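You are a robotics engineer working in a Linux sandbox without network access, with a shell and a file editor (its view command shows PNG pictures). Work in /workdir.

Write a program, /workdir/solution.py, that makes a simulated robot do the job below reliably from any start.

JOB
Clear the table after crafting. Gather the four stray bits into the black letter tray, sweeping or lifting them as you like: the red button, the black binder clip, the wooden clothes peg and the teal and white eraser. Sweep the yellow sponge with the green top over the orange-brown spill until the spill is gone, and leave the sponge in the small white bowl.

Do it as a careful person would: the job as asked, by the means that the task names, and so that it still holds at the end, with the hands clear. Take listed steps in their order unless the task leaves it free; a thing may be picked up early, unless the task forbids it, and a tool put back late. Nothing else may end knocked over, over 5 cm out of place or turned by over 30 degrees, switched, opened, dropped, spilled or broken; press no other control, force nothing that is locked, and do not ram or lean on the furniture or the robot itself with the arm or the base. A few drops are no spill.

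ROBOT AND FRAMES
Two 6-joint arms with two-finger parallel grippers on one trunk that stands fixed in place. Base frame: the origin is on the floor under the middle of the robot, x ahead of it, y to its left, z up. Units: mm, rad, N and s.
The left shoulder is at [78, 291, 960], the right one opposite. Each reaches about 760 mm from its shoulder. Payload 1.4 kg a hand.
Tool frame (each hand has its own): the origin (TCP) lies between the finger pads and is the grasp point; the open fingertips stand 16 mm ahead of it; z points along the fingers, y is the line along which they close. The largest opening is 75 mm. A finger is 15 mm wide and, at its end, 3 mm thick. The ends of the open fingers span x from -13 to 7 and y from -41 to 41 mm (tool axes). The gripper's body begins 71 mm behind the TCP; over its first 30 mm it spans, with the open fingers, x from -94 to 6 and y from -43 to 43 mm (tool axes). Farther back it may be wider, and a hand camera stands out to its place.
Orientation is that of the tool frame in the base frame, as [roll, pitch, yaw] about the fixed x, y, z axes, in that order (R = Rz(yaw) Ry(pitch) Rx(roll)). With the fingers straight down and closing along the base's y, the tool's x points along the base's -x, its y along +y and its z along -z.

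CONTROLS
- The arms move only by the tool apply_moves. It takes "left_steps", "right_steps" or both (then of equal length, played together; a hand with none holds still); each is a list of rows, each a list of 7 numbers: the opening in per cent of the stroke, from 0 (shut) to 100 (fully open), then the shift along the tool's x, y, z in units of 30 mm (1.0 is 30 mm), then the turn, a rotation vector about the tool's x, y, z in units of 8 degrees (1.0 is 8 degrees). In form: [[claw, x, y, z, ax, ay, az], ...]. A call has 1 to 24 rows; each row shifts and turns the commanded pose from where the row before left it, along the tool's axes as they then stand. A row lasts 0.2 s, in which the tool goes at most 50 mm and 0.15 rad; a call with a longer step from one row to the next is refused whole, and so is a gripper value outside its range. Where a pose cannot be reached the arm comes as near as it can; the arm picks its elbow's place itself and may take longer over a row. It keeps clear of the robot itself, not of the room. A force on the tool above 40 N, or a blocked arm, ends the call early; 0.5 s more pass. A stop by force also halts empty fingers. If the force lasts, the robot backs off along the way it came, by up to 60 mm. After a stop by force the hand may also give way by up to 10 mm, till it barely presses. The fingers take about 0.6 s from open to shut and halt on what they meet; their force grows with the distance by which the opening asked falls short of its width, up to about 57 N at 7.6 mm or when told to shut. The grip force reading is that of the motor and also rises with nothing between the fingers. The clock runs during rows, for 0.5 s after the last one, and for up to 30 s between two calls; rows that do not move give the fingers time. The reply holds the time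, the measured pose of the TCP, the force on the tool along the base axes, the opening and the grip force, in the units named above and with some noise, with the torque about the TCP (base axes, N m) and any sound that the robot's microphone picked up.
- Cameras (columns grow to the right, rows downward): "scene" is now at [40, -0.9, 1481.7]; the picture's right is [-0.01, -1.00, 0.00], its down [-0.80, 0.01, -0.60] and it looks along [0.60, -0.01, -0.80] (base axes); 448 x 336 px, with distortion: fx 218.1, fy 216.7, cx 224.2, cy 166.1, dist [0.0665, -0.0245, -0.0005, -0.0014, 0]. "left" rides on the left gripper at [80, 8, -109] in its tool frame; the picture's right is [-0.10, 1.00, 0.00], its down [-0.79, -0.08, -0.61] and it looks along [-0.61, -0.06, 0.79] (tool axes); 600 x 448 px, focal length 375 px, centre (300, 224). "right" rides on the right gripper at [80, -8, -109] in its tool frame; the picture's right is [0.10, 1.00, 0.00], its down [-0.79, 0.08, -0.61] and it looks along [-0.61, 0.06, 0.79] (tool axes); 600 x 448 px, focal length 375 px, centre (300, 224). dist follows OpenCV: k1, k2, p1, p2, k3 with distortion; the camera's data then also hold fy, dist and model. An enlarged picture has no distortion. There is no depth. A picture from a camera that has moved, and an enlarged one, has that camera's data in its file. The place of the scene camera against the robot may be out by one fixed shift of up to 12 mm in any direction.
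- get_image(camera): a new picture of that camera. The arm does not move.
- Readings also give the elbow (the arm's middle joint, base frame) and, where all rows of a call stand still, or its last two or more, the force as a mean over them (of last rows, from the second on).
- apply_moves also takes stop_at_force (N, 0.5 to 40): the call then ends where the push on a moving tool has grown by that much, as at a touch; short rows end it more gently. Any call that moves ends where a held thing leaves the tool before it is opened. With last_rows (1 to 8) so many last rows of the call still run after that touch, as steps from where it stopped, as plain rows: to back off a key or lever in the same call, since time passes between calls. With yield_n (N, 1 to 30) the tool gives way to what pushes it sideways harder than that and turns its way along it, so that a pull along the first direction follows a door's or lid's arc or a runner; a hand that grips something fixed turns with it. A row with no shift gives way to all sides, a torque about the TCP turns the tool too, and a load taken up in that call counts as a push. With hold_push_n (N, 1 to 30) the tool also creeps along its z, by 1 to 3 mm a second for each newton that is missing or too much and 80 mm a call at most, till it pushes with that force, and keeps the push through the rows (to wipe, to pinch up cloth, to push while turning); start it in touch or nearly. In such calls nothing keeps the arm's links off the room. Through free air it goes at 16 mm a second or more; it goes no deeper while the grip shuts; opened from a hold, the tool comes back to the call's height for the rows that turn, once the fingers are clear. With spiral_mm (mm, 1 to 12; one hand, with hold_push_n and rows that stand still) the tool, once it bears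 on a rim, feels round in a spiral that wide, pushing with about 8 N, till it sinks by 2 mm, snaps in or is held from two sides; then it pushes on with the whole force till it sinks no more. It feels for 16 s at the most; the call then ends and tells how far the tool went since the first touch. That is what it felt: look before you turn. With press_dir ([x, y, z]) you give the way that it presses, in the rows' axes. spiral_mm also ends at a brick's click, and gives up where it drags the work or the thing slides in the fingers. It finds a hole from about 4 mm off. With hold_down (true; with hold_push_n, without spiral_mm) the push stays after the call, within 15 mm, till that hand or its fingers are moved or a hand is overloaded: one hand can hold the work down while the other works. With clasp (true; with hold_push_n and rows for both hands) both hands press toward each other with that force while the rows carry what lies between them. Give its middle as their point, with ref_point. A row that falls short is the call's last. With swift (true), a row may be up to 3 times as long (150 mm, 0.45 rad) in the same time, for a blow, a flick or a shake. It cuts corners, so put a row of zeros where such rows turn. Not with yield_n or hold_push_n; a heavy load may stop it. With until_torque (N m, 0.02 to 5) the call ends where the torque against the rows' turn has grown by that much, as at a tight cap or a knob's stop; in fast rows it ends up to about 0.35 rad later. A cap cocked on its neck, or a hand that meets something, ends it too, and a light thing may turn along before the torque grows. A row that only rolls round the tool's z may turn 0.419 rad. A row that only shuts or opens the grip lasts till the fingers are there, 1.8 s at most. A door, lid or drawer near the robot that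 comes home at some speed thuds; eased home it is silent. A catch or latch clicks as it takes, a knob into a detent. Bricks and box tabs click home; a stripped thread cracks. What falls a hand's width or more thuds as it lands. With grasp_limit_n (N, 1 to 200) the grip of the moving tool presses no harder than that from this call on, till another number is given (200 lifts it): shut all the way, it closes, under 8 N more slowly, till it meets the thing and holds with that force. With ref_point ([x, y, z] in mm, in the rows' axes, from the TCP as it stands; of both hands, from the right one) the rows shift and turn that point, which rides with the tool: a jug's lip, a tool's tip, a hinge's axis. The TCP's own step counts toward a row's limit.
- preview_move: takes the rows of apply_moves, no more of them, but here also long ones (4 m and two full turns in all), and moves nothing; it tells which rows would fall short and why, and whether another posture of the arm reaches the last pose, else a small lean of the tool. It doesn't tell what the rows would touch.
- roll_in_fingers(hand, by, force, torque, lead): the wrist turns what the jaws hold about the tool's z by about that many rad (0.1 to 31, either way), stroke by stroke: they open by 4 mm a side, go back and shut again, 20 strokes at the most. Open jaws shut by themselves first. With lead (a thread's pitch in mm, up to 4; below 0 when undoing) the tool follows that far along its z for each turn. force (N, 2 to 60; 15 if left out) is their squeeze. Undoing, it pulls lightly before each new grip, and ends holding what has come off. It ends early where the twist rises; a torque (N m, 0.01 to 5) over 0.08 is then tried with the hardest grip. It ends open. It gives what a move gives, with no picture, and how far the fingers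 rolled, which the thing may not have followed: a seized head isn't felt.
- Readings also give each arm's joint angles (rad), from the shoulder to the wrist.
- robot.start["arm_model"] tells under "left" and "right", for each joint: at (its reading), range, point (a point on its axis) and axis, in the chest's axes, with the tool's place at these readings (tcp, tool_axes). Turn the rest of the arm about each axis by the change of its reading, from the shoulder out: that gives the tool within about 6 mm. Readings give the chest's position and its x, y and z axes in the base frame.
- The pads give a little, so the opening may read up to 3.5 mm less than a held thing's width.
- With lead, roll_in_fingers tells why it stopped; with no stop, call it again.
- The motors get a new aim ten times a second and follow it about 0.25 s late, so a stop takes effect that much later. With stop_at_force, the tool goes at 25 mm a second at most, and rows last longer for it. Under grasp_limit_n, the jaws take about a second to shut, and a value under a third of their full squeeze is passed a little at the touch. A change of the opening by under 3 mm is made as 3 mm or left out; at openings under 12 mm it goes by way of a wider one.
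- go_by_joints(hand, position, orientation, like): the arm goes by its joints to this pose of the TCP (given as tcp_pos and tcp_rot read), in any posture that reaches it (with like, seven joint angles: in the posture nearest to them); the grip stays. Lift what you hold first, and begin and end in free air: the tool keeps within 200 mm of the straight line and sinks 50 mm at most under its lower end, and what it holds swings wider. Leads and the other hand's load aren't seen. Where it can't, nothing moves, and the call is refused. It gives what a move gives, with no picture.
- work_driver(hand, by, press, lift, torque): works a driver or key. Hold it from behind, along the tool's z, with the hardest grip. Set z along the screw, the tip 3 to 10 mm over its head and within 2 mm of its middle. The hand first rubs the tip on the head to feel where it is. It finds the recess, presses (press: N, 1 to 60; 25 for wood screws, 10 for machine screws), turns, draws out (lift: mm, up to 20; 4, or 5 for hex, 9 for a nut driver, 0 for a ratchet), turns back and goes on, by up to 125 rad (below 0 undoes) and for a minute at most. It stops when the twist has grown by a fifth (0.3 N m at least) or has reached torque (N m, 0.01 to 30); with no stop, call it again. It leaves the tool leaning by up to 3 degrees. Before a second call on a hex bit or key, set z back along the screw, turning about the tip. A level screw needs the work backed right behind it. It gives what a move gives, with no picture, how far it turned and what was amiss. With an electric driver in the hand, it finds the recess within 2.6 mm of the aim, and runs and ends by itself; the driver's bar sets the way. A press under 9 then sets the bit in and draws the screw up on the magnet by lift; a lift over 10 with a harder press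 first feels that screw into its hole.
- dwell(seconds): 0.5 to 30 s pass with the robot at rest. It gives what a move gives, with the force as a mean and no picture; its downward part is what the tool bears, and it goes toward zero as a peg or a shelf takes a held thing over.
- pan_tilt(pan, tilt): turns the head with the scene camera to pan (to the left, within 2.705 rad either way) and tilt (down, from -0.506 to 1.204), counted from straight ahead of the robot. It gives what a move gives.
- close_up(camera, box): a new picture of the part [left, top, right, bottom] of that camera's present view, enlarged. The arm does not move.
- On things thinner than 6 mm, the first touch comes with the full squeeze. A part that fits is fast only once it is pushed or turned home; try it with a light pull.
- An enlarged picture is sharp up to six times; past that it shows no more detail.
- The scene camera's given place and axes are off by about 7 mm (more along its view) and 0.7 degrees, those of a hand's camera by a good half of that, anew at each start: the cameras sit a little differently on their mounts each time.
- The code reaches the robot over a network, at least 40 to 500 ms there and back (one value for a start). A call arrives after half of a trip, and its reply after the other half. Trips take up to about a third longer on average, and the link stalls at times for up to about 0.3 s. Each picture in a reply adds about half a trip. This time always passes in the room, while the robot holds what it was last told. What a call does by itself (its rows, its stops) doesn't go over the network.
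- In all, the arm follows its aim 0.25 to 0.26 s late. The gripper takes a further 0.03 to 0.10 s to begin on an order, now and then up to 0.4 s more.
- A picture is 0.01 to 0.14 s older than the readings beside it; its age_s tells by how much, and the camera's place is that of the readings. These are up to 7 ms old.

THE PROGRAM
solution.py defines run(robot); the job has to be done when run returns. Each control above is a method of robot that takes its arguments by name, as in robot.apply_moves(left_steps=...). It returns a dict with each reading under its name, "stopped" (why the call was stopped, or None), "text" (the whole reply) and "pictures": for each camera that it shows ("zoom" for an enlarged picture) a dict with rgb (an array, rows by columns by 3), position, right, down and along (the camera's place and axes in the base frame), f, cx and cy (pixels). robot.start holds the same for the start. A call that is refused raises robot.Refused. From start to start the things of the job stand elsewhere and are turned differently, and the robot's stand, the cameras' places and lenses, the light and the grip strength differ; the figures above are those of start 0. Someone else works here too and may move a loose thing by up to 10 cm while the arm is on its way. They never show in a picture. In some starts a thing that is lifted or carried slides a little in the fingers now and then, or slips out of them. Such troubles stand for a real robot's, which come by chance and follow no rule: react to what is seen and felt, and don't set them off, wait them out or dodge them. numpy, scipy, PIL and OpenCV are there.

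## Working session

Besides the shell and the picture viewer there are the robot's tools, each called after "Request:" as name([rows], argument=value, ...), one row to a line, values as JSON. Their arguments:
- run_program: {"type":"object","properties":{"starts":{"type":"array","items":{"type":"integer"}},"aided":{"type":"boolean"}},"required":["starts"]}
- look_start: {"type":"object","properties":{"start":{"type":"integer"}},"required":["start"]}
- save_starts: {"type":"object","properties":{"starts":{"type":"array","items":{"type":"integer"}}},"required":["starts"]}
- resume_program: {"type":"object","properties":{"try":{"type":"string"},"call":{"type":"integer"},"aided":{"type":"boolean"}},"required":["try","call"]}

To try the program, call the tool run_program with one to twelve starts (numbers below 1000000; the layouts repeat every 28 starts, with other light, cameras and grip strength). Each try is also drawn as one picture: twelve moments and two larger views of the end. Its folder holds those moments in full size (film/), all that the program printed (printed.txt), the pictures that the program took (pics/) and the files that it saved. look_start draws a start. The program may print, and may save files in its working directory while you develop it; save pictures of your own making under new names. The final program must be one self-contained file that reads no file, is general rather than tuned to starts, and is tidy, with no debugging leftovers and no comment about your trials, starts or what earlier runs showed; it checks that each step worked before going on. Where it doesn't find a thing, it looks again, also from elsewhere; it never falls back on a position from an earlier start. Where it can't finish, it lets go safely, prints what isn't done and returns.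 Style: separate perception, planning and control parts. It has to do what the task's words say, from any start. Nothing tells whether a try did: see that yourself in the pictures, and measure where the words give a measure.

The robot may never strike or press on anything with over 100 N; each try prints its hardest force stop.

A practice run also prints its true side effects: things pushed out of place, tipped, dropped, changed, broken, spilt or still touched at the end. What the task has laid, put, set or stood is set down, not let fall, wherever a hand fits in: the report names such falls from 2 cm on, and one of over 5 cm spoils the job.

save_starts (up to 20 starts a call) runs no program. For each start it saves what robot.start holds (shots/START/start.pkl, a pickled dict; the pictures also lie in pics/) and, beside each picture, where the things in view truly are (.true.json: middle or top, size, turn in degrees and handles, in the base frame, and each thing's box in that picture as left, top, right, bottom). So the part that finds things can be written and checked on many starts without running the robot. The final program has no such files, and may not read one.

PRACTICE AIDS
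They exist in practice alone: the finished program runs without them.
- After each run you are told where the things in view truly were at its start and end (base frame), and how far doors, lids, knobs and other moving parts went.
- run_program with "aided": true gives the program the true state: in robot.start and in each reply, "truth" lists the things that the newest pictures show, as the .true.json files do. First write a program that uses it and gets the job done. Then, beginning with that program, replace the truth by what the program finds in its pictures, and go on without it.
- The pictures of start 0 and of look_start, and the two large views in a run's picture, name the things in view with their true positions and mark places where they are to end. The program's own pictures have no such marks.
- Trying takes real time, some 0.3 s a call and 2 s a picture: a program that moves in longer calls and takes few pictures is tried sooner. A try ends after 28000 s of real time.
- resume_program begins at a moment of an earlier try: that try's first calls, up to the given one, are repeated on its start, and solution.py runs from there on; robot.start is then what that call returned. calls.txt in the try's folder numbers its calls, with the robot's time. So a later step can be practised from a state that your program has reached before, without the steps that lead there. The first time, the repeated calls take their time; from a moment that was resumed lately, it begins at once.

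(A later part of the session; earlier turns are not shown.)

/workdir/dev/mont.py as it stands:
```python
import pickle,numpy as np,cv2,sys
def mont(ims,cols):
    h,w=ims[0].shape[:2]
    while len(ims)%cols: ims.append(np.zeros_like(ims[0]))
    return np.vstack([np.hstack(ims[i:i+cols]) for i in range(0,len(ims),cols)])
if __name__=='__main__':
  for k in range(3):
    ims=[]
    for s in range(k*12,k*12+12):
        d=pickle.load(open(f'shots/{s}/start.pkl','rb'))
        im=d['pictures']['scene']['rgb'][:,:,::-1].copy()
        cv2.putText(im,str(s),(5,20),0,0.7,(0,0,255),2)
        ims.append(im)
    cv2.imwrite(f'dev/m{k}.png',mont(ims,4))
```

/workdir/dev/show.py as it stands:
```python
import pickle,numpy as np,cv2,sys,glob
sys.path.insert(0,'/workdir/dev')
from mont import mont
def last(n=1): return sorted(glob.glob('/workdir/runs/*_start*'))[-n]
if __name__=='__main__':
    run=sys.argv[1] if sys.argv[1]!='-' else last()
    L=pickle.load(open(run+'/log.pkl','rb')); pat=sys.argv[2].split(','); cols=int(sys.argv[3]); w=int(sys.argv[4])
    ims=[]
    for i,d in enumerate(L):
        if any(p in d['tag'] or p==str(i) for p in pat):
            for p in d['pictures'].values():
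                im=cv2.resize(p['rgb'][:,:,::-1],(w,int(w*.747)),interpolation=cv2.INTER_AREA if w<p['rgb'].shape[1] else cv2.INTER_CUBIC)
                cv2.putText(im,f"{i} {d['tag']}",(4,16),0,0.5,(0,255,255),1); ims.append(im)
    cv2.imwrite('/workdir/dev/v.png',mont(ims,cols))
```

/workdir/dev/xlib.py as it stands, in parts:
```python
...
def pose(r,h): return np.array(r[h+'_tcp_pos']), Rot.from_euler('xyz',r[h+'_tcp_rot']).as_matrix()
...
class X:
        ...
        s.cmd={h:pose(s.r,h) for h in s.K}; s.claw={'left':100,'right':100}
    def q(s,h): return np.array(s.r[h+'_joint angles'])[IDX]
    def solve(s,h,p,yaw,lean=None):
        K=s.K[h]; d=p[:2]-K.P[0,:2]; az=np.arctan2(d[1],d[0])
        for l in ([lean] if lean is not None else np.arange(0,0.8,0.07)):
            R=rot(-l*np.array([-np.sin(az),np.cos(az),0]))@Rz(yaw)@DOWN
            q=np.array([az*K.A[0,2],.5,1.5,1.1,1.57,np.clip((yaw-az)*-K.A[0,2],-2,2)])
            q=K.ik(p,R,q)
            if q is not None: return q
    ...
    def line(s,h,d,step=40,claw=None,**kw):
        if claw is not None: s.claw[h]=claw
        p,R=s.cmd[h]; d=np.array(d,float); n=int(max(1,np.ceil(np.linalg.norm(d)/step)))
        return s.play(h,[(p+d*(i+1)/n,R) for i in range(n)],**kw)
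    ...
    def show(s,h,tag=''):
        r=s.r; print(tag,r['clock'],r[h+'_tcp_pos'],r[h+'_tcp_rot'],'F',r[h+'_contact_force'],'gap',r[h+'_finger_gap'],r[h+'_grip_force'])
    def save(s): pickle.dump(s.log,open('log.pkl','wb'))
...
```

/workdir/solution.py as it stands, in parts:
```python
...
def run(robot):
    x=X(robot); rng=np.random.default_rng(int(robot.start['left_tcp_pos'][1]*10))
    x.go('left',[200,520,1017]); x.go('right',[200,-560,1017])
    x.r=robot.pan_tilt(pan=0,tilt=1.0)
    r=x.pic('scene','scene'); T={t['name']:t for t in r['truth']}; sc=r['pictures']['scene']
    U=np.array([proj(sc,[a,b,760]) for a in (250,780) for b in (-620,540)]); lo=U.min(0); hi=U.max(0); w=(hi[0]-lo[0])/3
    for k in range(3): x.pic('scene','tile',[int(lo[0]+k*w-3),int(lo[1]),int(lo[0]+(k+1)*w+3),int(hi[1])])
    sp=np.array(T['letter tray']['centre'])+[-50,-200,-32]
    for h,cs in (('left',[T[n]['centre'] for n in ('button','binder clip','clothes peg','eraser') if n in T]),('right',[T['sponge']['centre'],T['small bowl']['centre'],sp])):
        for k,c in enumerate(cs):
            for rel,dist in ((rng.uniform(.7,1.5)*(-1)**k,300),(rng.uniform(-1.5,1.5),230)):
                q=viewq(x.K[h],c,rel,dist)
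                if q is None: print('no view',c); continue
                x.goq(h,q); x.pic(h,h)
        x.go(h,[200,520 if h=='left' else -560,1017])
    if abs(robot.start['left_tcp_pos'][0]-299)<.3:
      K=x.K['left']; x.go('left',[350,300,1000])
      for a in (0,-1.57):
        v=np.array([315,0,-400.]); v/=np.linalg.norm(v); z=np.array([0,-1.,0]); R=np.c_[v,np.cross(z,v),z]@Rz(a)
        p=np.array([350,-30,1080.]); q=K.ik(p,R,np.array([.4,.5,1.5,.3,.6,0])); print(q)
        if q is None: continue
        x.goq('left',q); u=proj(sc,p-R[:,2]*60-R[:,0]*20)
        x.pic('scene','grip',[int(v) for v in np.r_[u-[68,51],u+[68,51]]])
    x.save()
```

View /workdir/dev/v.png

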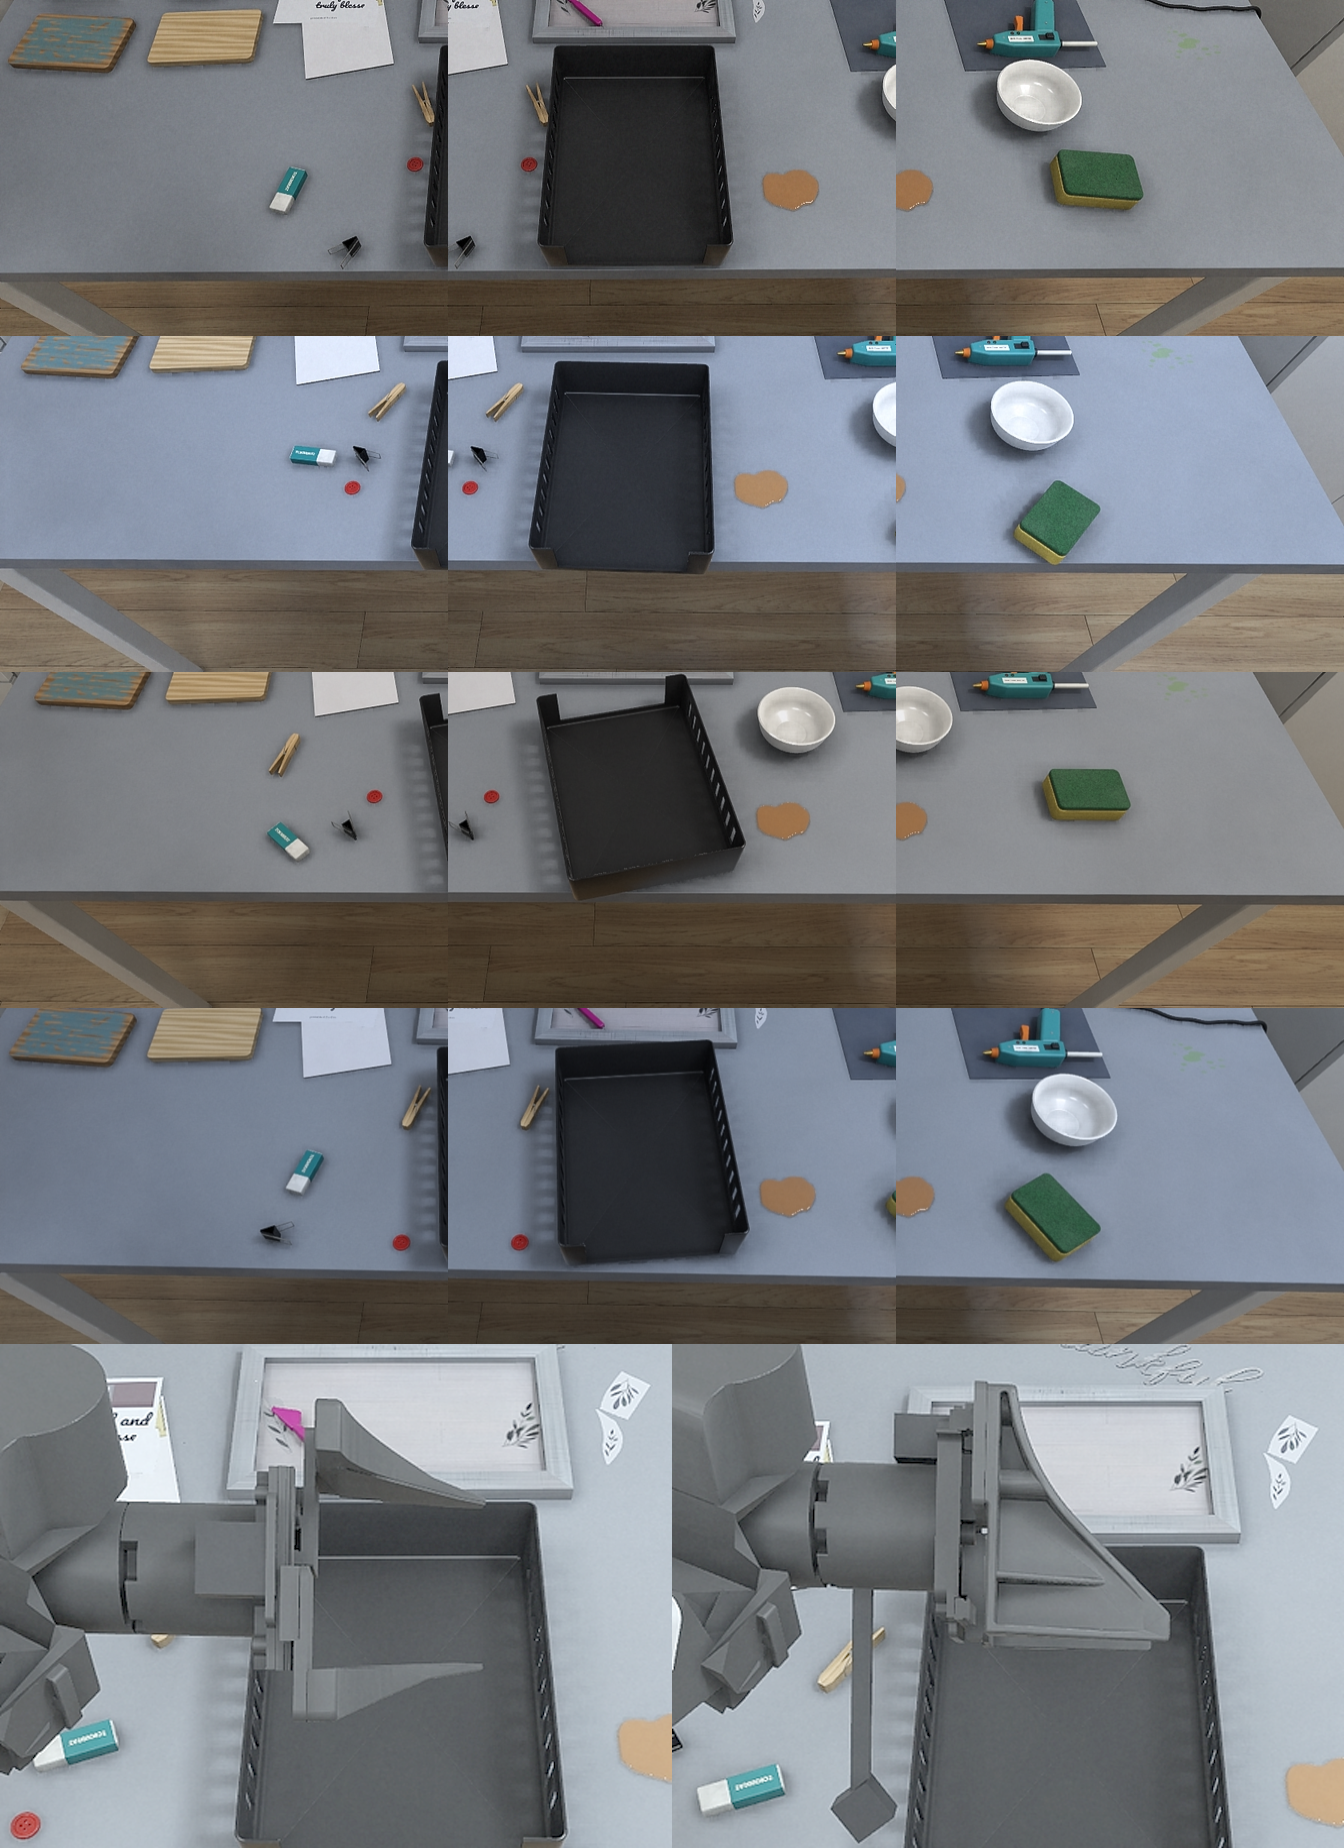

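```bash
cd /workdir
cat > dev/p1_base.py <<'E'
"""Clear the craft table: four stray bits into the letter tray, wipe the spill, sponge into the bowl.

Geometry    rotations, arm kinematics, and the shapes of the things and of the hand
Perception  finds outlines by colour, fits the shapes to them, and calibrates arms and cameras
Planning    picks viewing poses, grasps, places in the tray and wiping strokes
Control     turns planned poses into guarded moves
Job         the steps of the task, each checked before the next begins

Units are mm, rad and N. Poses are (position, rotation matrix) in the calibrated base frame.
"""
from dataclasses import dataclass, field, replace

import cv2
import numpy as np
from scipy.optimize import least_squares
from scipy.spatial.transform import Rotation

# ======================================================================================
# Geometry
# ======================================================================================

TABLE_Z = 760.0                      # the calibration takes up any difference to the real height
UP = np.array([0.0, 0.0, 1.0])
DOWN = np.diag([-1.0, 1.0, -1.0])    # tool axes with the fingers straight down
TIP = 16.0                           # the fingertips stand this far ahead of the TCP
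STROKE = 75.0
SIDES = ("left", "right")


def turn(vector):
    return Rotation.from_rotvec(vector).as_matrix()


def turn_vector(matrix):
    return Rotation.from_matrix(matrix).as_rotvec()


def turn_z(angle):
    c, s = np.cos(angle), np.sin(angle)
    zero, one = np.zeros_like(c), np.ones_like(c)
    return np.moveaxis(np.array([[c, -s, zero], [s, c, zero], [zero, zero, one]]), (0, 1), (-2, -1))


def heading(angle):
    return np.stack([np.cos(angle), np.sin(angle), np.zeros_like(angle)], axis=-1)


def wrap(angle):
    return (angle + np.pi) % (2 * np.pi) - np.pi


def square_up(matrix):
    return Rotation.from_matrix(matrix).as_matrix()


def oblong(half_x, half_y, radius, middle=0.0):
    """Plan of a rectangle with rounded corners; a circle if the radius is as large as the halves."""
    angles = (np.arange(24) + 0.5) * np.pi / 12
    rim = np.c_[np.cos(angles), np.sin(angles)]
    return np.sign(rim) * [half_x - radius, half_y - radius] + radius * rim + [middle, 0.0]


def mirrored(half_plan):
    half_plan = np.array(half_plan, float)
    return np.r_[half_plan, half_plan[::-1] * [1, -1]]


def prism(plan, bottom, top):
    return np.r_[np.c_[plan, np.full(len(plan), bottom)], np.c_[plan, np.full(len(plan), top)]]


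@dataclass(frozen=True, eq=False)
class Shape:
    """A thing at rest, with x along its length and z up from the surface below it."""
    colour: str          # the colour class that its outline is made of
    coloured: np.ndarray  # corners of the part that has this colour
    size: tuple          # length, width and height of the whole thing


SHAPES = {
    "button": Shape("red", prism(oblong(10.8, 10.8, 10.8), 0.6, 3.4), (22, 22, 4)),
    "clip": Shape("black", prism(mirrored([(10.5, 0.8), (-6.0, 6.8)]), 0, 25), (46, 27, 25)),
    "peg": Shape("wood", prism(mirrored([(36, 2.7), (30, 5.6), (-36, 9.0)]), 0, 10), (72, 17, 10)),
    "eraser": Shape("teal", prism(oblong(18.5, 11.2, 0.5, -10.5), 0, 12.2), (62, 22, 12)),
    "sponge": Shape("sponge", prism(oblong(45, 30, 7), 1.5, 31), (90, 60, 32)),
    "bowl": Shape("white", prism(oblong(54.3, 54.3, 54.3), 44, 45.5), (110, 110, 46)),
    "tray": Shape("dark", prism(oblong(150, 110, 5), 0, 65), (300, 220, 65)),
}
BITS = ("button", "clip", "peg", "eraser")
CLIP_WIRES = np.array([(x, side * (4.8 - 0.37 * x), z) for x in np.arange(-9.0, -22.0, -2.0)
                       for side in (-1, 1) for z in (9.0, 16.0)])
ERASER_WHITE_END = np.array([(x, y, 12.0) for x in (14.0, 20.0, 26.0) for y in (-5.0, 5.0)])


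@dataclass
class Thing:
    """Where a thing is: x, y and yaw of its shape, which stands on the height `floor`."""
    name: str
    place: np.ndarray
    floor: float = TABLE_Z

    @property
    def shape(self):
        return SHAPES[self.name]

    @property
    def foot(self):
        return np.r_[self.place[:2], self.floor]

    @property
    def middle(self):
        return self.foot + UP * self.shape.size[2] / 2

    @property
    def yaw(self):
        return self.place[2]

    def to_base(self, points):
        return points @ turn_z(self.yaw).T + self.foot

    def to_own(self, points):
        return (points - self.foot) @ turn_z(self.yaw)


def finger_corners(gap, side):
    """Corners of one finger in the tool frame: a wedge that grows from the tip toward the body."""
    sections = ((0.0, -4.0, 3.0), (66.0, -94.0, 22.0), (87.0, -94.0, 22.0))
    return np.array([(x, side * (gap / 2 + y), TIP - back) for back, heel, thickness in sections
                     for x in (heel, 7.0) for y in (0.0, thickness)])


class Kinematics:
    """One arm. The calibration adds offsets to the joint readings and a shift to the whole arm."""
    USED = [0, 1, 3, 4, 5, 6]
    LIMIT_MARGIN = 0.08
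    STRAIGHTEST_ELBOW = 0.6

    def __init__(self, start, side):
        model = start["arm_model"][side]
        chest, axes = np.array(start["chest position"]), np.array(start["chest axes"])
        self.home = np.array(model["at"])[self.USED]
        self.points = np.array(model["point"])[self.USED] @ axes + chest
        self.axes = np.array(model["axis"])[self.USED] @ axes
        self.axes /= np.linalg.norm(self.axes, axis=1, keepdims=True)
        self.tcp = np.array(model["tcp"]) @ axes + chest
        self.tool = square_up((np.array(model["tool_axes"]) @ axes).T)
        self.range = np.array(model["range"])[self.USED]
        self.low, self.high = self.range[:, 0] + self.LIMIT_MARGIN, self.range[:, 1] - self.LIMIT_MARGIN
        self.low[2] = self.STRAIGHTEST_ELBOW
        self.offsets, self.shift = np.zeros(6), np.zeros(3)

    def read_pose(self, joints):
        """The pose that the robot reports for these joint readings (one set or many)."""
        joints = np.asarray(joints)
        steps = turn((self.axes * (joints - self.home)[..., None]).reshape(-1, 3))
        steps = steps.reshape(joints.shape + (3, 3))
        position, rotation = self.tcp, self.tool
        for k in range(5, -1, -1):
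            step = steps[..., k, :, :]
            position = (step @ (position - self.points[k])[..., None])[..., 0] + self.points[k]
            rotation = step @ rotation
        return position, rotation

    def true_pose(self, joints):
        position, rotation = self.read_pose(joints + self.offsets)
        return position + self.shift, rotation

    def joints_of_reading(self, pose, near):
        joints, _ = self._solve(self.read_pose, pose, near, -np.inf, np.inf)
        return joints

    def reach(self, pose, near=None):
        """Joint readings that bring the tool truly to this pose, or None."""
        if near is None:
            azimuth = self.azimuth(pose[0])
            yaw = np.arctan2(-pose[1][0, 1], pose[1][1, 1])
            sense = np.sign(self.axes[0, 2])
            near = np.array([sense * azimuth, 0.6, 1.4, 1.0, np.pi / 2, sense * wrap(azimuth - yaw)])
        joints, miss = self._solve(self.true_pose, pose, near, self.low, self.high)
        return joints if miss < 0.2 else None

    def azimuth(self, point):
        return np.arctan2(point[1] - self.points[0, 1], point[0] - self.points[0, 0])

    @staticmethod
    def _solve(forward, pose, joints, low, high):
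        lever, nudge, last = 200.0, 1e-4, np.inf
        joints = np.clip(joints, low, high)
        for _ in range(30):
            positions, rotations = forward(joints + np.r_[np.zeros((1, 6)), nudge * np.eye(6)])
            errors = np.c_[pose[0] - positions, lever * turn_vector(pose[1] @ rotations.transpose(0, 2, 1))]
            miss = np.linalg.norm(errors[0])
            if miss < 0.02 or abs(last - miss) < 0.01 * miss:
                break
            last = miss
            slope = (errors[0] - errors[1:]).T / nudge
            step = np.linalg.solve(slope.T @ slope + 10 * np.eye(6), slope.T @ errors[0])
            joints = np.clip(joints + step / max(1.0, np.abs(step).max() / 0.5), low, high)
        return joints, miss
E
cat > dev/tips.py <<'E'
import sys,pickle,cv2,numpy as np
sys.path.insert(0,'dev')
from p1_base import *
np.set_printoptions(precision=2,suppress=True)
for h in SIDES:
    out=[]
    for s in range(40):
        d=pickle.load(open(f'shots/{s}/start.pkl','rb')); p=d['pictures'][h]; K=Kinematics(d,h)
        Rc=square_up(np.c_[p['right'],p['down'],p['along']]); Mp=K.tool.T@(p['position']-K.tcp); MR=K.tool.T@Rc
        g=cv2.GaussianBlur(p['rgb'].astype(np.float32).mean(2),(0,0),.7); row=[]
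        for side in(-1,1):
            v=(np.array([6,side*39,16])-Mp)@MR; u=(v[:2]/v[2]*p['f']+[300,224]).astype(int)
            w=cv2.resize(g[u[1]-30:u[1]+30,u[0]-30:u[0]+30],None,fx=4,fy=4); bg=np.median(w[:20]); fg=np.median(w[-8:][w[-8:]<bg*.6]) if (w[-8:]<bg*.6).any() else 0
            m=w<(bg+fg)/2; n,lab=cv2.connectedComponents(m.astype(np.uint8)); k=np.bincount(lab[-1][m[-1]]).argmax() if m[-1].any() else -1
            yy,xx=np.nonzero(lab==k)
            if bg<90 or len(yy)==0 or yy.min()<10 or (lab==k)[yy.min()+24].sum()>60 or len(yy)>14000: row+=[np.nan]*3; continue
            t=np.array([xx[yy<yy.min()+8].mean()+.5,yy.min()])/4+u-30
            ray=MR@np.r_[(t-[300,224])/p['f'],1]; row+=list(Mp+ray*(16-Mp[2])/ray[2])
        out.append(row)
    out=np.array(out); print(h,Mp,np.nanmean(out,0),np.nanstd(out,0),np.isfinite(out[:,[0,3]]).sum(0),np.nanmean(out[:,4]-out[:,1]),np.nanstd(out[:,4]-out[:,1]))
E
python3 dev/tips.py
```

```text
left [  80.16    7.95 -109.99] [  2.62 -40.35  16.     3.83  39.95  16.  ] [3.06 2.98 0.   3.45 2.51 0.  ] [14 31] 80.5042340131712 2.2698895539200774
right [  80.58   -8.3  -108.41] [  5.64 -39.51  16.      nan    nan    nan] [2.25 2.77 0.    nan  nan  nan] [30  0] nan nan/workdir/dev/tips.py:20: RuntimeWarning: Mean of empty slice
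  out=np.array(out); print(h,Mp,np.nanmean(out,0),np.nanstd(out,0),np.isfinite(out[:,[0,3]]).sum(0),np.nanmean(out[:,4]-out[:,1]),np.nanstd(out[:,4]-out[:,1]))
numpy/lib/_nanfunctions_impl.py:2015: RuntimeWarning: Degrees of freedom <= 0 for slice.
  var = nanvar(a, axis=axis, dtype=dtype, out=out, ddof=ddof,
```

```bash
cd /workdir; cat > dev/p2_see.py <<'E'


# ======================================================================================
# Perception
# ======================================================================================

WORK_AREA = ((230.0, 800.0), (-640.0, 600.0))     # the part of the room that is searched
OUTLINE_WAYS = heading(np.arange(24) * np.pi / 12)[:, :2]
FINGERTIP_APEX = (4.8, 1.7)     # its x, and its y beyond the finger's inner face, as the hand camera sees it


def camera_pose(picture):
    return np.array(picture["position"]), square_up(np.c_[picture["right"], picture["down"], picture["along"]])


@dataclass(eq=False)
class View:
    """An undistorted picture, with the readings that tell where it was taken from."""
    source: str                    # "scene", "left" or "right"
    rgb: np.ndarray
    focal: float
    centre: np.ndarray
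    read_pose: tuple               # of the camera, as reported
    joints: np.ndarray = None
    gap: float = 0.0

    def rays(self, pixels):
        """Camera-frame rays (z = 1) through these pixel indices."""
        flat = (np.asarray(pixels, float) + 0.5 - self.centre) / self.focal
        return np.concatenate([flat, np.ones(flat.shape[:-1] + (1,))], axis=-1)

    def pixels(self, in_camera):
        return self.focal * in_camera[..., :2] / np.maximum(in_camera[..., 2:], 10.0) + self.centre - 0.5

    def hull_mask(self, in_camera, grow=0):
        mask = np.zeros(self.rgb.shape[:2], np.uint8)
        if (in_camera[:, 2] > 10).any():
            hull = cv2.convexHull(np.round(self.pixels(in_camera)).astype(np.int32))
            cv2.fillConvexPoly(mask, hull, 1)
            if grow:
                cv2.polylines(mask, [hull], True, 1, 2 * grow)
        return mask > 0


def stitched(pictures):
    """Joins enlargements taken from one camera pose into a single scene view."""
    focal = max(picture["f"] for picture in pictures)
    corners = np.array([(np.array(corner) - (p["cx"], p["cy"])) * focal / p["f"]
                        for p in pictures for corner in ((0, 0), p["rgb"].shape[1::-1])])
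    centre = -corners.min(axis=0)
    size = tuple(int(side) for side in np.ptp(corners, axis=0))
    total, weight = np.zeros(size[::-1] + (3,), np.float32), np.full(size[::-1], 1e-6, np.float32)
    for p in pictures:
        scale = focal / p["f"]
        warp = np.c_[scale * np.eye(2), centre - 0.5 + scale * (0.5 - np.array([p["cx"], p["cy"]]))]
        share = np.pad(np.ones(np.array(p["rgb"].shape[:2]) - 2, np.uint8), 1)
        share = cv2.warpAffine(cv2.distanceTransform(share, cv2.DIST_L2, 3) + 1e-3, warp, size)
        total += share[..., None] * cv2.warpAffine(p["rgb"], warp, size, borderMode=cv2.BORDER_REPLICATE)
        weight += share
    return View("scene", total / weight[..., None], focal, centre, camera_pose(pictures[0]))


def grown(mask, pixels):
    kernel = cv2.getStructuringElement(cv2.MORPH_ELLIPSE, (2 * pixels + 1,) * 2)
    return cv2.dilate(mask.astype(np.uint8), kernel) > 0


def relative_to_table(rgb, bare):
    """Divides a picture by a smooth fit of the table's own colour, which cancels light and cast."""
    rgb = cv2.GaussianBlur(rgb.astype(np.float32), (0, 0), 0.7) + 1.0
    rows, columns = np.mgrid[0:rgb.shape[0], 0:rgb.shape[1]].astype(np.float32)
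    u, v = columns / rgb.shape[1] - 0.5, rows / rgb.shape[0] - 0.5
    terms = np.stack([np.ones_like(u), u, v, u * u, u * v, v * v], axis=-1)
    if bare.sum() < 2000:
        bare = np.ones_like(bare)
    samples, sample_terms = np.log(rgb[bare][::23]), terms[bare][::23]
    light = samples.mean(axis=1)
    typical = np.median(samples[light > np.percentile(light, 80) - 0.5], axis=0)
    weights = np.zeros((6, 3))
    for _ in range(3):
        off = samples - typical - sample_terms @ weights
        plain = (np.ptp(off, axis=1) < 0.12) & (np.abs(off.mean(axis=1)) < 0.25)
        used = sample_terms[plain]
        weights = np.linalg.solve(used.T @ used + (1 + 0.002 * len(used)) * np.eye(6),
                                  used.T @ (samples[plain] - typical))
    return rgb / np.exp(typical + np.clip(terms @ weights, -0.4, 0.4)).astype(np.float32)


def colour_classes(relative):
    light = relative.mean(axis=2)
    r, g, b = np.moveaxis(relative / (light[..., None] + 0.05), 2, 0)
    lit = light > 0.22
    return {
        "red": lit & (r - g > 0.4) & (g - b < 0.3 * (r - g)),
        "wood": lit & (r - b > 0.3) & (r - g > 0.05) & (g - b > 0.45 * (r - g)),
        "teal": lit & ((g + b) / 2 - r > 0.36) & (b > g - 0.25),
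        "sponge": (light > 0.12) & (g - b > 0.2) & (r - g < 0.42 * (g - b)),
        "white": (light > 1.17) & (np.abs(r - b) < 0.4) & (np.abs(r - g) < 0.2),
        "black": light < 0.36,
        "dark": (light < 0.45) & (r - b < 0.9),
        "spill": (r - b > 0.12) & (r - g > 0.04) & (light > 0.45),
    }


@dataclass(eq=False)
class Sighting:
    """The outline of a thing in one view, as its farthest extent in each of OUTLINE_WAYS."""
    view: View
    thing: Thing
    extents: np.ndarray
    trusted: np.ndarray       # False where something hides that end of the outline
    misfit: float = 0.0       # mm


def outline_extents(in_camera):
    return (in_camera[..., :2] / in_camera[..., 2:] @ OUTLINE_WAYS.T).max(axis=-2)


class Study:
    """Finds things in one view, given the camera's pose and what is known to be in the way."""

    def __init__(self, view, camera, table_edge, hand_mask=None, tray=None, slack=0.02):
        self.view, self.slack = view, slack
        self.position, self.axes = camera
        height, width = view.rgb.shape[:2]
        self.ground = self.on_plane(np.stack(np.meshgrid(np.arange(width), np.arange(height)), axis=-1), TABLE_Z)
        x, y = self.ground[..., 0], self.ground[..., 1]
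        self.table = (x > table_edge) & (x < WORK_AREA[0][1]) & (y > WORK_AREA[1][0]) & (y < WORK_AREA[1][1])
        self.blind = np.pad(np.zeros((height - 2, width - 2), bool), 1, constant_values=True)
        self.blind |= view.rgb.max(axis=2) == 0 if hand_mask is None else hand_mask
        self.tray = np.zeros_like(self.blind)
        if tray is not None:
            corners = self.to_camera(tray.to_base(tray.shape.coloured))
            self.tray = view.hull_mask(corners, grow=int(1 + view.focal * slack / 4))
        self.relative = relative_to_table(view.rgb, self.table & ~self.blind & ~self.tray)
        self.light = self.relative.mean(axis=2)
        self.classes = colour_classes(self.relative)

    def to_camera(self, points):
        return (points - self.position) @ self.axes

    def on_plane(self, pixels, z):
        rays = self.view.rays(pixels) @ self.axes.T
        return self.position + rays * ((z - self.position[2]) / np.minimum(rays[..., 2:], -0.05))

    def sample(self, image, points):
        columns, rows = np.moveaxis(np.round(self.view.pixels(self.to_camera(points))).astype(int), -1, 0)
        return image[np.clip(rows, 0, image.shape[0] - 1), np.clip(columns, 0, image.shape[1] - 1)]

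    def shows(self, point):
        """Whether this point of the table lies in the picture with nothing in front of it."""
        return not self.sample(grown(self.blind | self.tray, 8), point)

    def patches(self, mask, bridge):
        """Pixel lists of the connected patches of a mask, with gaps up to `bridge` mm closed."""
        distance = np.linalg.norm(self.ground[mask] - self.position, axis=1) if mask.any() else [300.0]
        reach = max(1, round(bridge / 2 * self.view.focal / np.median(distance)))
        count, labels = cv2.connectedComponents(grown(mask, reach).astype(np.uint8))
        rows, columns = np.nonzero(mask)
        owner = labels[rows, columns]
        return [np.c_[columns, rows][owner == k] for k in np.nonzero(np.bincount(owner, minlength=count) >= 25)[0]]

    def find(self, name, in_tray=False):
        """All patches that have this thing's colour and shape, as sightings, the best first."""
        shape = SHAPES[name]
        mask = self.classes[shape.colour] & ~self.blind
        hidden = self.blind
        if in_tray:
            mask &= self.tray
        elif name in BITS:
            hidden = hidden | self.tray | ~self.table if shape.colour in ("black", "wood") else hidden | self.tray
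            mask &= ~hidden
        elif name == "tray":
            mask = cv2.morphologyEx((mask & self.table).astype(np.uint8), cv2.MORPH_OPEN, np.ones((2, 2))) > 0
            hidden = hidden | ~self.table
        hidden = grown(hidden, 2)
        fits = [self.fit(name, patch, hidden) for patch in self.patches(mask, 3.0)]
        return sorted((fit for fit in fits if fit is not None), key=lambda fit: fit.misfit)

    def fit(self, name, patch, hidden):
        """Fits a shape to a patch: for every yaw the best position, then the best yaw."""
        shape = SHAPES[name]
        reach = self.view.rays(patch)[:, :2] @ OUTLINE_WAYS.T
        extents = reach.max(axis=0) + 0.3 / self.view.focal
        at_end = reach > extents - 1.0 / self.view.focal
        trusted = ~(at_end & hidden[patch[:, 1], patch[:, 0], None]).any(axis=0)
        spot = self.on_plane(patch.mean(axis=0), TABLE_Z + shape.coloured[:, 2].mean())
        depth = self.to_camera(spot)[2]
        span = (extents[:12] + extents[12:]).max() * depth / np.linalg.norm(np.ptp(shape.coloured, axis=0))
        if trusted.sum() < 11 or not 0.4 < span < 1.5 or not self.table[tuple(patch.mean(axis=0).astype(int)[::-1])]:
            return None

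        yaws = np.radians(np.arange(0.0, 360.0, 1.5))
        turned = turn_z(yaws).transpose(0, 2, 1)
        corners = shape.coloured @ turned
        feet = np.c_[spot[:2] - corners.mean(axis=1)[:, :2], np.full(len(yaws), TABLE_Z)]
        lit_at = self.to_camera(spot + np.array([[0, 0, 0], [1, 0, 0], [0, 1, 0]]))
        shifts = OUTLINE_WAYS @ (lit_at[1:, :2] / lit_at[1:, 2:] - lit_at[0, :2] / lit_at[0, 2]).T * depth
        radii = (extents + np.roll(extents, 12)) / 2 * depth
        slopes = np.c_[shifts, radii]
        weights = np.tile(trusted.astype(float), (len(yaws), 1))
        for _ in range(4):
            misses = (extents - outline_extents(self.to_camera(corners + feet[:, None]))) * depth
            normal = np.einsum("yk,ki,kj->yij", weights, slopes, slopes) + np.diag([1e-3, 1e-3, 2 / self.slack ** 2])
            steps = np.linalg.solve(normal, ((weights * misses) @ slopes)[..., None])[..., 0]
            feet[:, :2] += steps[:, :2]
            misses -= steps @ slopes.T
            weights = trusted / (1 + (misses / (0.7 + 0.01 * shape.size[0])) ** 2)
        misfits = np.abs(misses[:, trusted]).mean(axis=1)
        best = np.argmin(misfits - self.marks(name, turned, feet))
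        if misfits[best] > 0.9 + 0.02 * shape.size[0]:
            return None
        thing = Thing(name, np.r_[feet[best, :2], yaws[best]])
        return Sighting(self.view, thing, extents, trusted, misfits[best])

    def marks(self, name, turned, feet):
        """For each trial pose, how well the parts outside the coloured outline show up."""
        if name == "eraser":
            return 0.5 * self.sample(self.light, ERASER_WHITE_END @ turned + feet[:, None]).mean(axis=1)
        if name == "clip":
            smooth = cv2.medianBlur(np.clip(self.light * 128, 0, 255).astype(np.uint8), 11) / 128
            lines = np.minimum(np.abs(self.light - smooth), 0.15) * ~(self.blind | self.classes["black"])
            lines = cv2.GaussianBlur(cv2.dilate(lines, np.ones((3, 3))), (0, 0), 1.0)
            return 8.0 * self.sample(lines, CLIP_WIRES @ turned + feet[:, None]).mean(axis=1)
        return 0.0

    def front_edge(self):
        """x of the table's front edge: where the wooden floor gives way to the table."""
        across = np.arange(-450.0, 451.0, 15.0)
        ahead = np.arange(*WORK_AREA[0], 1.0)
        grid = np.stack(np.broadcast_arrays(ahead[:, None], across, TABLE_Z), axis=-1)
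        bare = (np.abs(self.sample(self.relative, grid) - 1).max(axis=2) < 0.2).mean(axis=1)
        return ahead[np.argmax(bare > 0.6 * bare.max())]

    def fingertip(self, expected):
        """The pixel of a fingertip's apex near the expected one, if it stands out from the table."""
        half = round(0.075 * self.view.focal)
        left, top = np.round(expected).astype(int) - half
        window = self.light[max(top, 0):top + 2 * half, max(left, 0):left + 2 * half]
        if window.shape != (2 * half,) * 2:
            return None
        window = cv2.resize(window, None, fx=4, fy=4)
        dark = window < (np.percentile(window, 70) + np.percentile(window, 3)) / 2
        count, labels = cv2.connectedComponents(dark.astype(np.uint8))
        if count < 2 or not dark[-1].any() or np.percentile(window, 40) < 0.65:
            return None
        rows, columns = np.nonzero(labels == np.bincount(labels[-1][dark[-1]]).argmax())
        below = rows - rows.min()
        if rows.min() < 8 or np.ptp(columns[below < 1.2 * half]) > 2.2 * half:
            return None
        return np.array([columns[below < 0.25 * half].mean() + 0.5, rows.min()]) / 4 + (left - 0.5, top - 0.5)


class Calibration:
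    """Least-squares estimate of the errors of both arms and all cameras, from all that was seen."""
    ARM_SPREAD = np.r_[np.radians([2.5] * 6), [15.0] * 3, [3.0] * 3, np.radians([0.5] * 3)]
    SCENE_SPREAD = np.r_[[9.0] * 3, np.radians([0.8] * 3)]
    SAME_PLACE = 3.0

    def __init__(self, start):
        self.arms = {side: Kinematics(start, side) for side in SIDES}
        self.mounts = {}
        for side, arm in self.arms.items():
            position, axes = camera_pose(start["pictures"][side])
            self.mounts[side] = (arm.tool.T @ (position - arm.tcp), arm.tool.T @ axes)
        self.spread = {"scene": self.SCENE_SPREAD, "left": self.ARM_SPREAD, "right": self.ARM_SPREAD}
        self.errors = {source: np.zeros(len(spread)) for source, spread in self.spread.items()}
        self.settled = {source: False for source in self.spread}
        self.landmarks = []       # lists of sightings of one thing at one place
        self.fingertips = {side: [] for side in SIDES}
        self.touches = {side: [] for side in SIDES}

    def hand_view(self, side, picture, joints, gap):
        position, axes = camera_pose(picture)
        tool = axes @ self.mounts[side][1].T
        joints = self.arms[side].joints_of_reading((position - tool @ self.mounts[side][0], tool), joints)
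        return View(side, picture["rgb"], picture["f"], np.array([picture["cx"], picture["cy"]]),
                    (position, axes), joints, gap)

    def mount(self, side):
        """Pose of a hand's camera in its tool frame."""
        position, axes = self.mounts[side]
        return position + self.errors[side][9:12], axes @ turn(self.errors[side][12:])

    def cameras(self, source, views):
        if source == "scene":
            positions, axes = (np.array(part) for part in zip(*(view.read_pose for view in views)))
            return positions + self.errors[source][:3], axes @ turn(self.errors[source][3:])
        positions, tools = self.arms[source].true_pose(np.array([view.joints for view in views]))
        position, axes = self.mount(source)
        return positions + tools @ position, tools @ axes

    def camera(self, view):
        positions, axes = self.cameras(view.source, [view])
        return positions[0], axes[0]

    def from_tool(self, side, points):
        position, axes = self.mount(side)
        return (points - position) @ axes

    def add(self, sighting):
        """Files a sighting under the thing's last place, or under a new one if it has been moved."""
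        thing = sighting.thing
        earlier = [mark for mark in self.landmarks if mark[0].thing.name == thing.name]
        allowed = self.SAME_PLACE if self.settled[sighting.view.source] else 60.0
        if earlier and np.linalg.norm(earlier[-1][0].thing.foot - thing.foot) < allowed:
            earlier[-1].append(replace(sighting, thing=earlier[-1][0].thing))
        else:
            self.landmarks.append([replace(sighting, thing=replace(thing, place=thing.place.copy()))])

    def solve(self):
        marks = [mark for mark in self.landmarks if len(mark) > 1]
        things = [mark[0].thing for mark in marks]
        groups = {source: [(k, s) for k, mark in enumerate(marks) for s in mark if s.view.source == source]
                  for source in self.spread}
        spread = np.concatenate(list(self.spread.values()) + [(10.0, 10.0, 0.2)] * len(things))
        first = np.concatenate(list(self.errors.values()) + [thing.place for thing in things])

        def misses(scaled):
            values = first + scaled * spread
            scene, left, right, places = np.split(values, np.cumsum([len(s) for s in self.spread.values()]))
            self.errors = {"scene": scene, "left": left, "right": right}
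            for side, arm in self.arms.items():
                arm.offsets, arm.shift = self.errors[side][:6], self.errors[side][6:9]
            for thing, place in zip(things, places.reshape(-1, 3)):
                thing.place = place
            corners = [thing.to_base(thing.shape.coloured) for thing in things]
            parts = [self.errors[source] / self.spread[source] for source in self.spread] + [0.01 * scaled]
            parts += [self.outline_misses(source, group, corners) for source, group in groups.items() if group]
            parts += [self.hand_misses(side) for side in SIDES]
            return np.concatenate(parts)

        result = least_squares(misses, np.zeros(len(first)), diff_step=1e-4, max_nfev=25, ftol=1e-4)
        misses(result.x)

    def outline_misses(self, source, group, corners):
        positions, axes = self.cameras(source, [sighting.view for _, sighting in group])
        rows = []
        for (k, sighting), position, own_axes in zip(group, positions, axes):
            in_camera = (corners[k] - position) @ own_axes
            depth = np.linalg.norm(sighting.thing.foot - position)
            spread = 0.6 + 1.2 * depth / sighting.view.focal + 0.008 * sighting.thing.shape.size[0]
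            rows.append((outline_extents(in_camera) - sighting.extents) * sighting.trusted * in_camera[0, 2] / spread)
        rows = np.array(rows)
        rows /= (1 + (rows / 1.5) ** 2) ** 0.25
        size = (rows ** 2).mean(axis=1, keepdims=True) + 1e-9
        return (rows * np.sqrt(np.log1p(size) / size)).ravel()

    def hand_misses(self, side):
        """Fingertips must project to where they were seen, and lie on the table where they touched it."""
        parts = [np.zeros(0)]
        if self.fingertips[side]:
            points, rays = (np.array(part) for part in zip(*self.fingertips[side]))
            in_camera = self.from_tool(side, points)
            parts.append(np.arcsinh((in_camera - rays * in_camera[:, 2:])[:, :2].ravel() / 0.5))
        if self.touches[side]:
            joints, points = (np.array(part) for part in zip(*self.touches[side]))
            positions, tools = self.arms[side].true_pose(joints)
            parts.append(np.arcsinh((positions[:, 2] + (tools[:, 2] * points).sum(axis=1) - TABLE_Z) / 1.0))
        return np.concatenate(parts)


class Observer:
    """Keeps the newest known place of each thing, and feeds what it sees to the calibration."""
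    LANDMARKS = ("button", "peg", "eraser", "sponge", "bowl")

    def __init__(self, start):
        self.calibration = Calibration(start)
        self.things = {}
        self.table_edge = WORK_AREA[0][0]

    def study(self, view):
        calibration = self.calibration
        hand_mask = None
        settled = calibration.settled[view.source]
        if view.source != "scene":
            grow = round(view.focal * (0.008 if settled else 0.035))
            body = prism(oblong(53.0, 62.0, 1.0, -44.0), -100.0, -62.0)
            parts = (finger_corners(view.gap, -1), finger_corners(view.gap, 1), body)
            hand_mask = np.any([view.hull_mask(calibration.from_tool(view.source, part), grow) for part in parts], axis=0)
        slack = 0.02 if settled or view.source == "scene" else 0.1
        return Study(view, calibration.camera(view), self.table_edge, hand_mask, self.things.get("tray"), slack)

    def note_fingertips(self, study):
        view = study.view
        for side in (-1, 1) if view.source != "scene" and view.gap > 20 else ():
            point = np.array([FINGERTIP_APEX[0], side * (view.gap / 2 + FINGERTIP_APEX[1]), TIP])
            pixel = study.fingertip(view.pixels(self.calibration.from_tool(view.source, point)))
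            if pixel is not None:
                self.calibration.fingertips[view.source].append((point, view.rays(pixel)))

    def note(self, study, names, within=130.0):
        """Looks for these things; of a known one, only near its last place. Returns those seen."""
        seen = {}
        for name in names:
            sightings = study.find(name)
            if name in self.things:
                last = self.things[name].foot
                sightings = [s for s in sightings if np.linalg.norm(s.thing.foot - last) < within]
            if sightings:
                seen[name] = sightings[0]
        return seen
E
cat > dev/build.sh <<'E'
#!/bin/sh
cd /workdir/dev; cat p[1-9]_*.py > sol.py
E
chmod +x dev/build.sh; dev/build.sh
cat > dev/t_see.py <<'E'
import sys,pickle,time,glob; sys.path.insert(0,'/workdir/dev')
from sol import *
np.set_printoptions(precision=1,suppress=True,linewidth=170)
NAME={'button':'button','clip':'binder clip','peg':'clothes peg','eraser':'eraser','sponge':'sponge','bowl':'small bowl','tray':'letter tray'}
def truth(L):
    T={}
    for d in L:
        for t in d.get('truth') or []: T[t['name']]=t
    return T
def hand_views(ob,L,side):
    return [ob.calibration.hand_view(side,list(d['pictures'].values())[0],np.array(d[side+'_joint angles'])[Kinematics.USED],d[side+'_finger_gap']) for d in L if d.get('cam')==side]
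def draw(st,sights):
    im=np.clip(st.relative[:,:,::-1]*140,0,255).astype(np.uint8).copy()
    for m,c in((st.blind,(255,0,255)),(st.tray,(255,255,0)),(st.table,(0,128,255))):
        cv2.drawContours(im,cv2.findContours(m.astype(np.uint8),cv2.RETR_LIST,cv2.CHAIN_APPROX_NONE)[0],-1,c,1)
    for s in sights:
        t=s.thing; P=st.view.pixels(st.to_camera(t.to_base(t.shape.coloured)))
        cv2.polylines(im,[cv2.convexHull(np.round(P*16).astype(np.int32))],True,(0,255,0),1,cv2.LINE_AA,4)
        a=st.view.pixels(st.to_camera(t.to_base(np.array([[0,0,t.shape.size[2]],[15,0,t.shape.size[2]]])))).astype(int); cv2.line(im,tuple(a[0]),tuple(a[1]),(0,255,255),1)
        cv2.putText(im,f'{t.name[:3]} {s.misfit:.1f}',tuple(P.max(0).astype(int)),0,.4,(0,255,255),1)
    return im
def survey(L):
    ob=Observer(L[0]); v=stitched([d['pictures']['zoom'] for d in L if d['tag']=='tile'][:3])
    ob.table_edge=ob.study(v).front_edge()
    seen=ob.note(ob.study(v),['tray']); ob.things['tray']=seen['tray'].thing
    st=ob.study(v); seen.update(ob.note(st,list(SHAPES)[:-1]))
    return ob,st,seen
if __name__=='__main__':
    ims=[]
    for run in sorted(glob.glob('/workdir/runs/007*')):
        L=pickle.load(open(run+'/log.pkl','rb')); T=truth(L); t0=time.time()
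        ob,st,seen=survey(L)
        print(run[-8:],'edge',ob.table_edge,round(time.time()-t0,1),[(n,len(st.find(n))) for n in SHAPES if len(st.find(n))!=1])
        print('   ',' '.join(f"{n} {s.thing.place[:2]-T[NAME[n]]['centre'][:2]} {(np.degrees(s.thing.yaw)-T[NAME[n]].get('yaw',0))%360:.0f} m{s.misfit:.1f}" for n,s in seen.items() if NAME[n] in T))
        ims.append(cv2.resize(draw(st,seen.values()),(1020,330)))
    cv2.imwrite('/workdir/dev/v.png',np.vstack([np.hstack(ims[i:i+2]) for i in range(0,8,2)]))
E
python3 dev/t_see.py
```

```text
7_start0 edge 346.0 0.4 [('button', 2), ('clip', 2)]
    tray [12.   1.5] 90 m1.6 button [5.2 7.8] 130 m0.2 clip [16.8  4.3] 358 m0.7 peg [7.3 2.9] 359 m0.5 eraser [7.1 7.4] 360 m0.5 sponge [ 8.1 -4.9] 124 m0.5 bowl [12.1 -6.5] 348 m0.3
7_start1 edge 350.0 0.4 [('button', 2)]
    tray [12.1 -3.3] 270 m0.6 button [10.6  1.3] 114 m0.2 clip [ 301.2 -763.2] 134 m1.0 peg [13.   6.6] 358 m1.1 eraser [7.2 1.5] 1 m0.6 sponge [11.2 -7. ] 264 m0.4 bowl [16.1 -8.4] 262 m0.3
_start13 edge 395.0 0.3 [('eraser', 0)]
    tray [5.2 2. ] 270 m1.3 button [4.1 1.4] 254 m0.3 clip [ 6.4 -6. ] 359 m1.4 peg [6.7 4.4] 0 m0.7 sponge [1.4 6.9] 270 m0.4 bowl [2.2 3.7] 139 m0.3
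7_start3 edge 333.0 0.3 []
    tray [-5.5  3.5] 270 m1.3 button [-10.    4.7] 247 m0.3 clip [-0.3  4. ] 4 m1.6 peg [-16.7   2.2] 355 m0.6 eraser [-9.1  5.3] 359 m0.8 sponge [-7.4  6.1] 264 m0.4 bowl [-8.   6.4] 225 m0.3
7_start4 edge 388.0 0.3 [('clip', 0), ('peg', 2)]
    tray [ -6.4 -18.2] 90 m0.9 button [ -3.  -19.2] 318 m0.4 peg [ -1.6 -16.1] 359 m0.8 eraser [ -2.1 -19.5] 2 m1.6 sponge [ -4.8 -13.2] 316 m0.4 bowl [ -4.3 -15.5] 98 m0.3
7_start5 edge 340.0 0.3 [('clip', 2)]
    tray [  4.8 -11. ] 271 m1.5 button [-1.6 -8.8] 46 m0.2 clip [ 207.9 -655.7] 146 m0.9 peg [ -4.2 -12. ] 0 m0.5 eraser [-1.2 -8.3] 1 m1.1 sponge [  2.2 -15.1] 334 m0.4 bowl [  5.5 -14.9] 260 m0.3
7_start6 edge 338.0 0.3 [('clip', 2)]
    tray [2.1 5.1] 271 m1.8 button [-0.1  9.7] 354 m0.2 clip [-4.9 19. ] 355 m1.6 peg [1.6 4.3] 359 m0.6 eraser [ 5.7 11.4] 358 m1.1 sponge [-10.3   8.1] 30 m0.4 bowl [-10.4   4.8] 190 m0.4
7_start7 edge 392.0 0.3 [('clip', 0)]
    tray [-1.1 13.1] 91 m0.2 button [-1.1 16.1] 318 m0.3 peg [ 2.6 17.3] 2 m0.6 eraser [-1.3 16.4] 2 m0.7 sponge [3.7 7.9] 123 m0.4 bowl [7.  8.1] 194 m0.4
```

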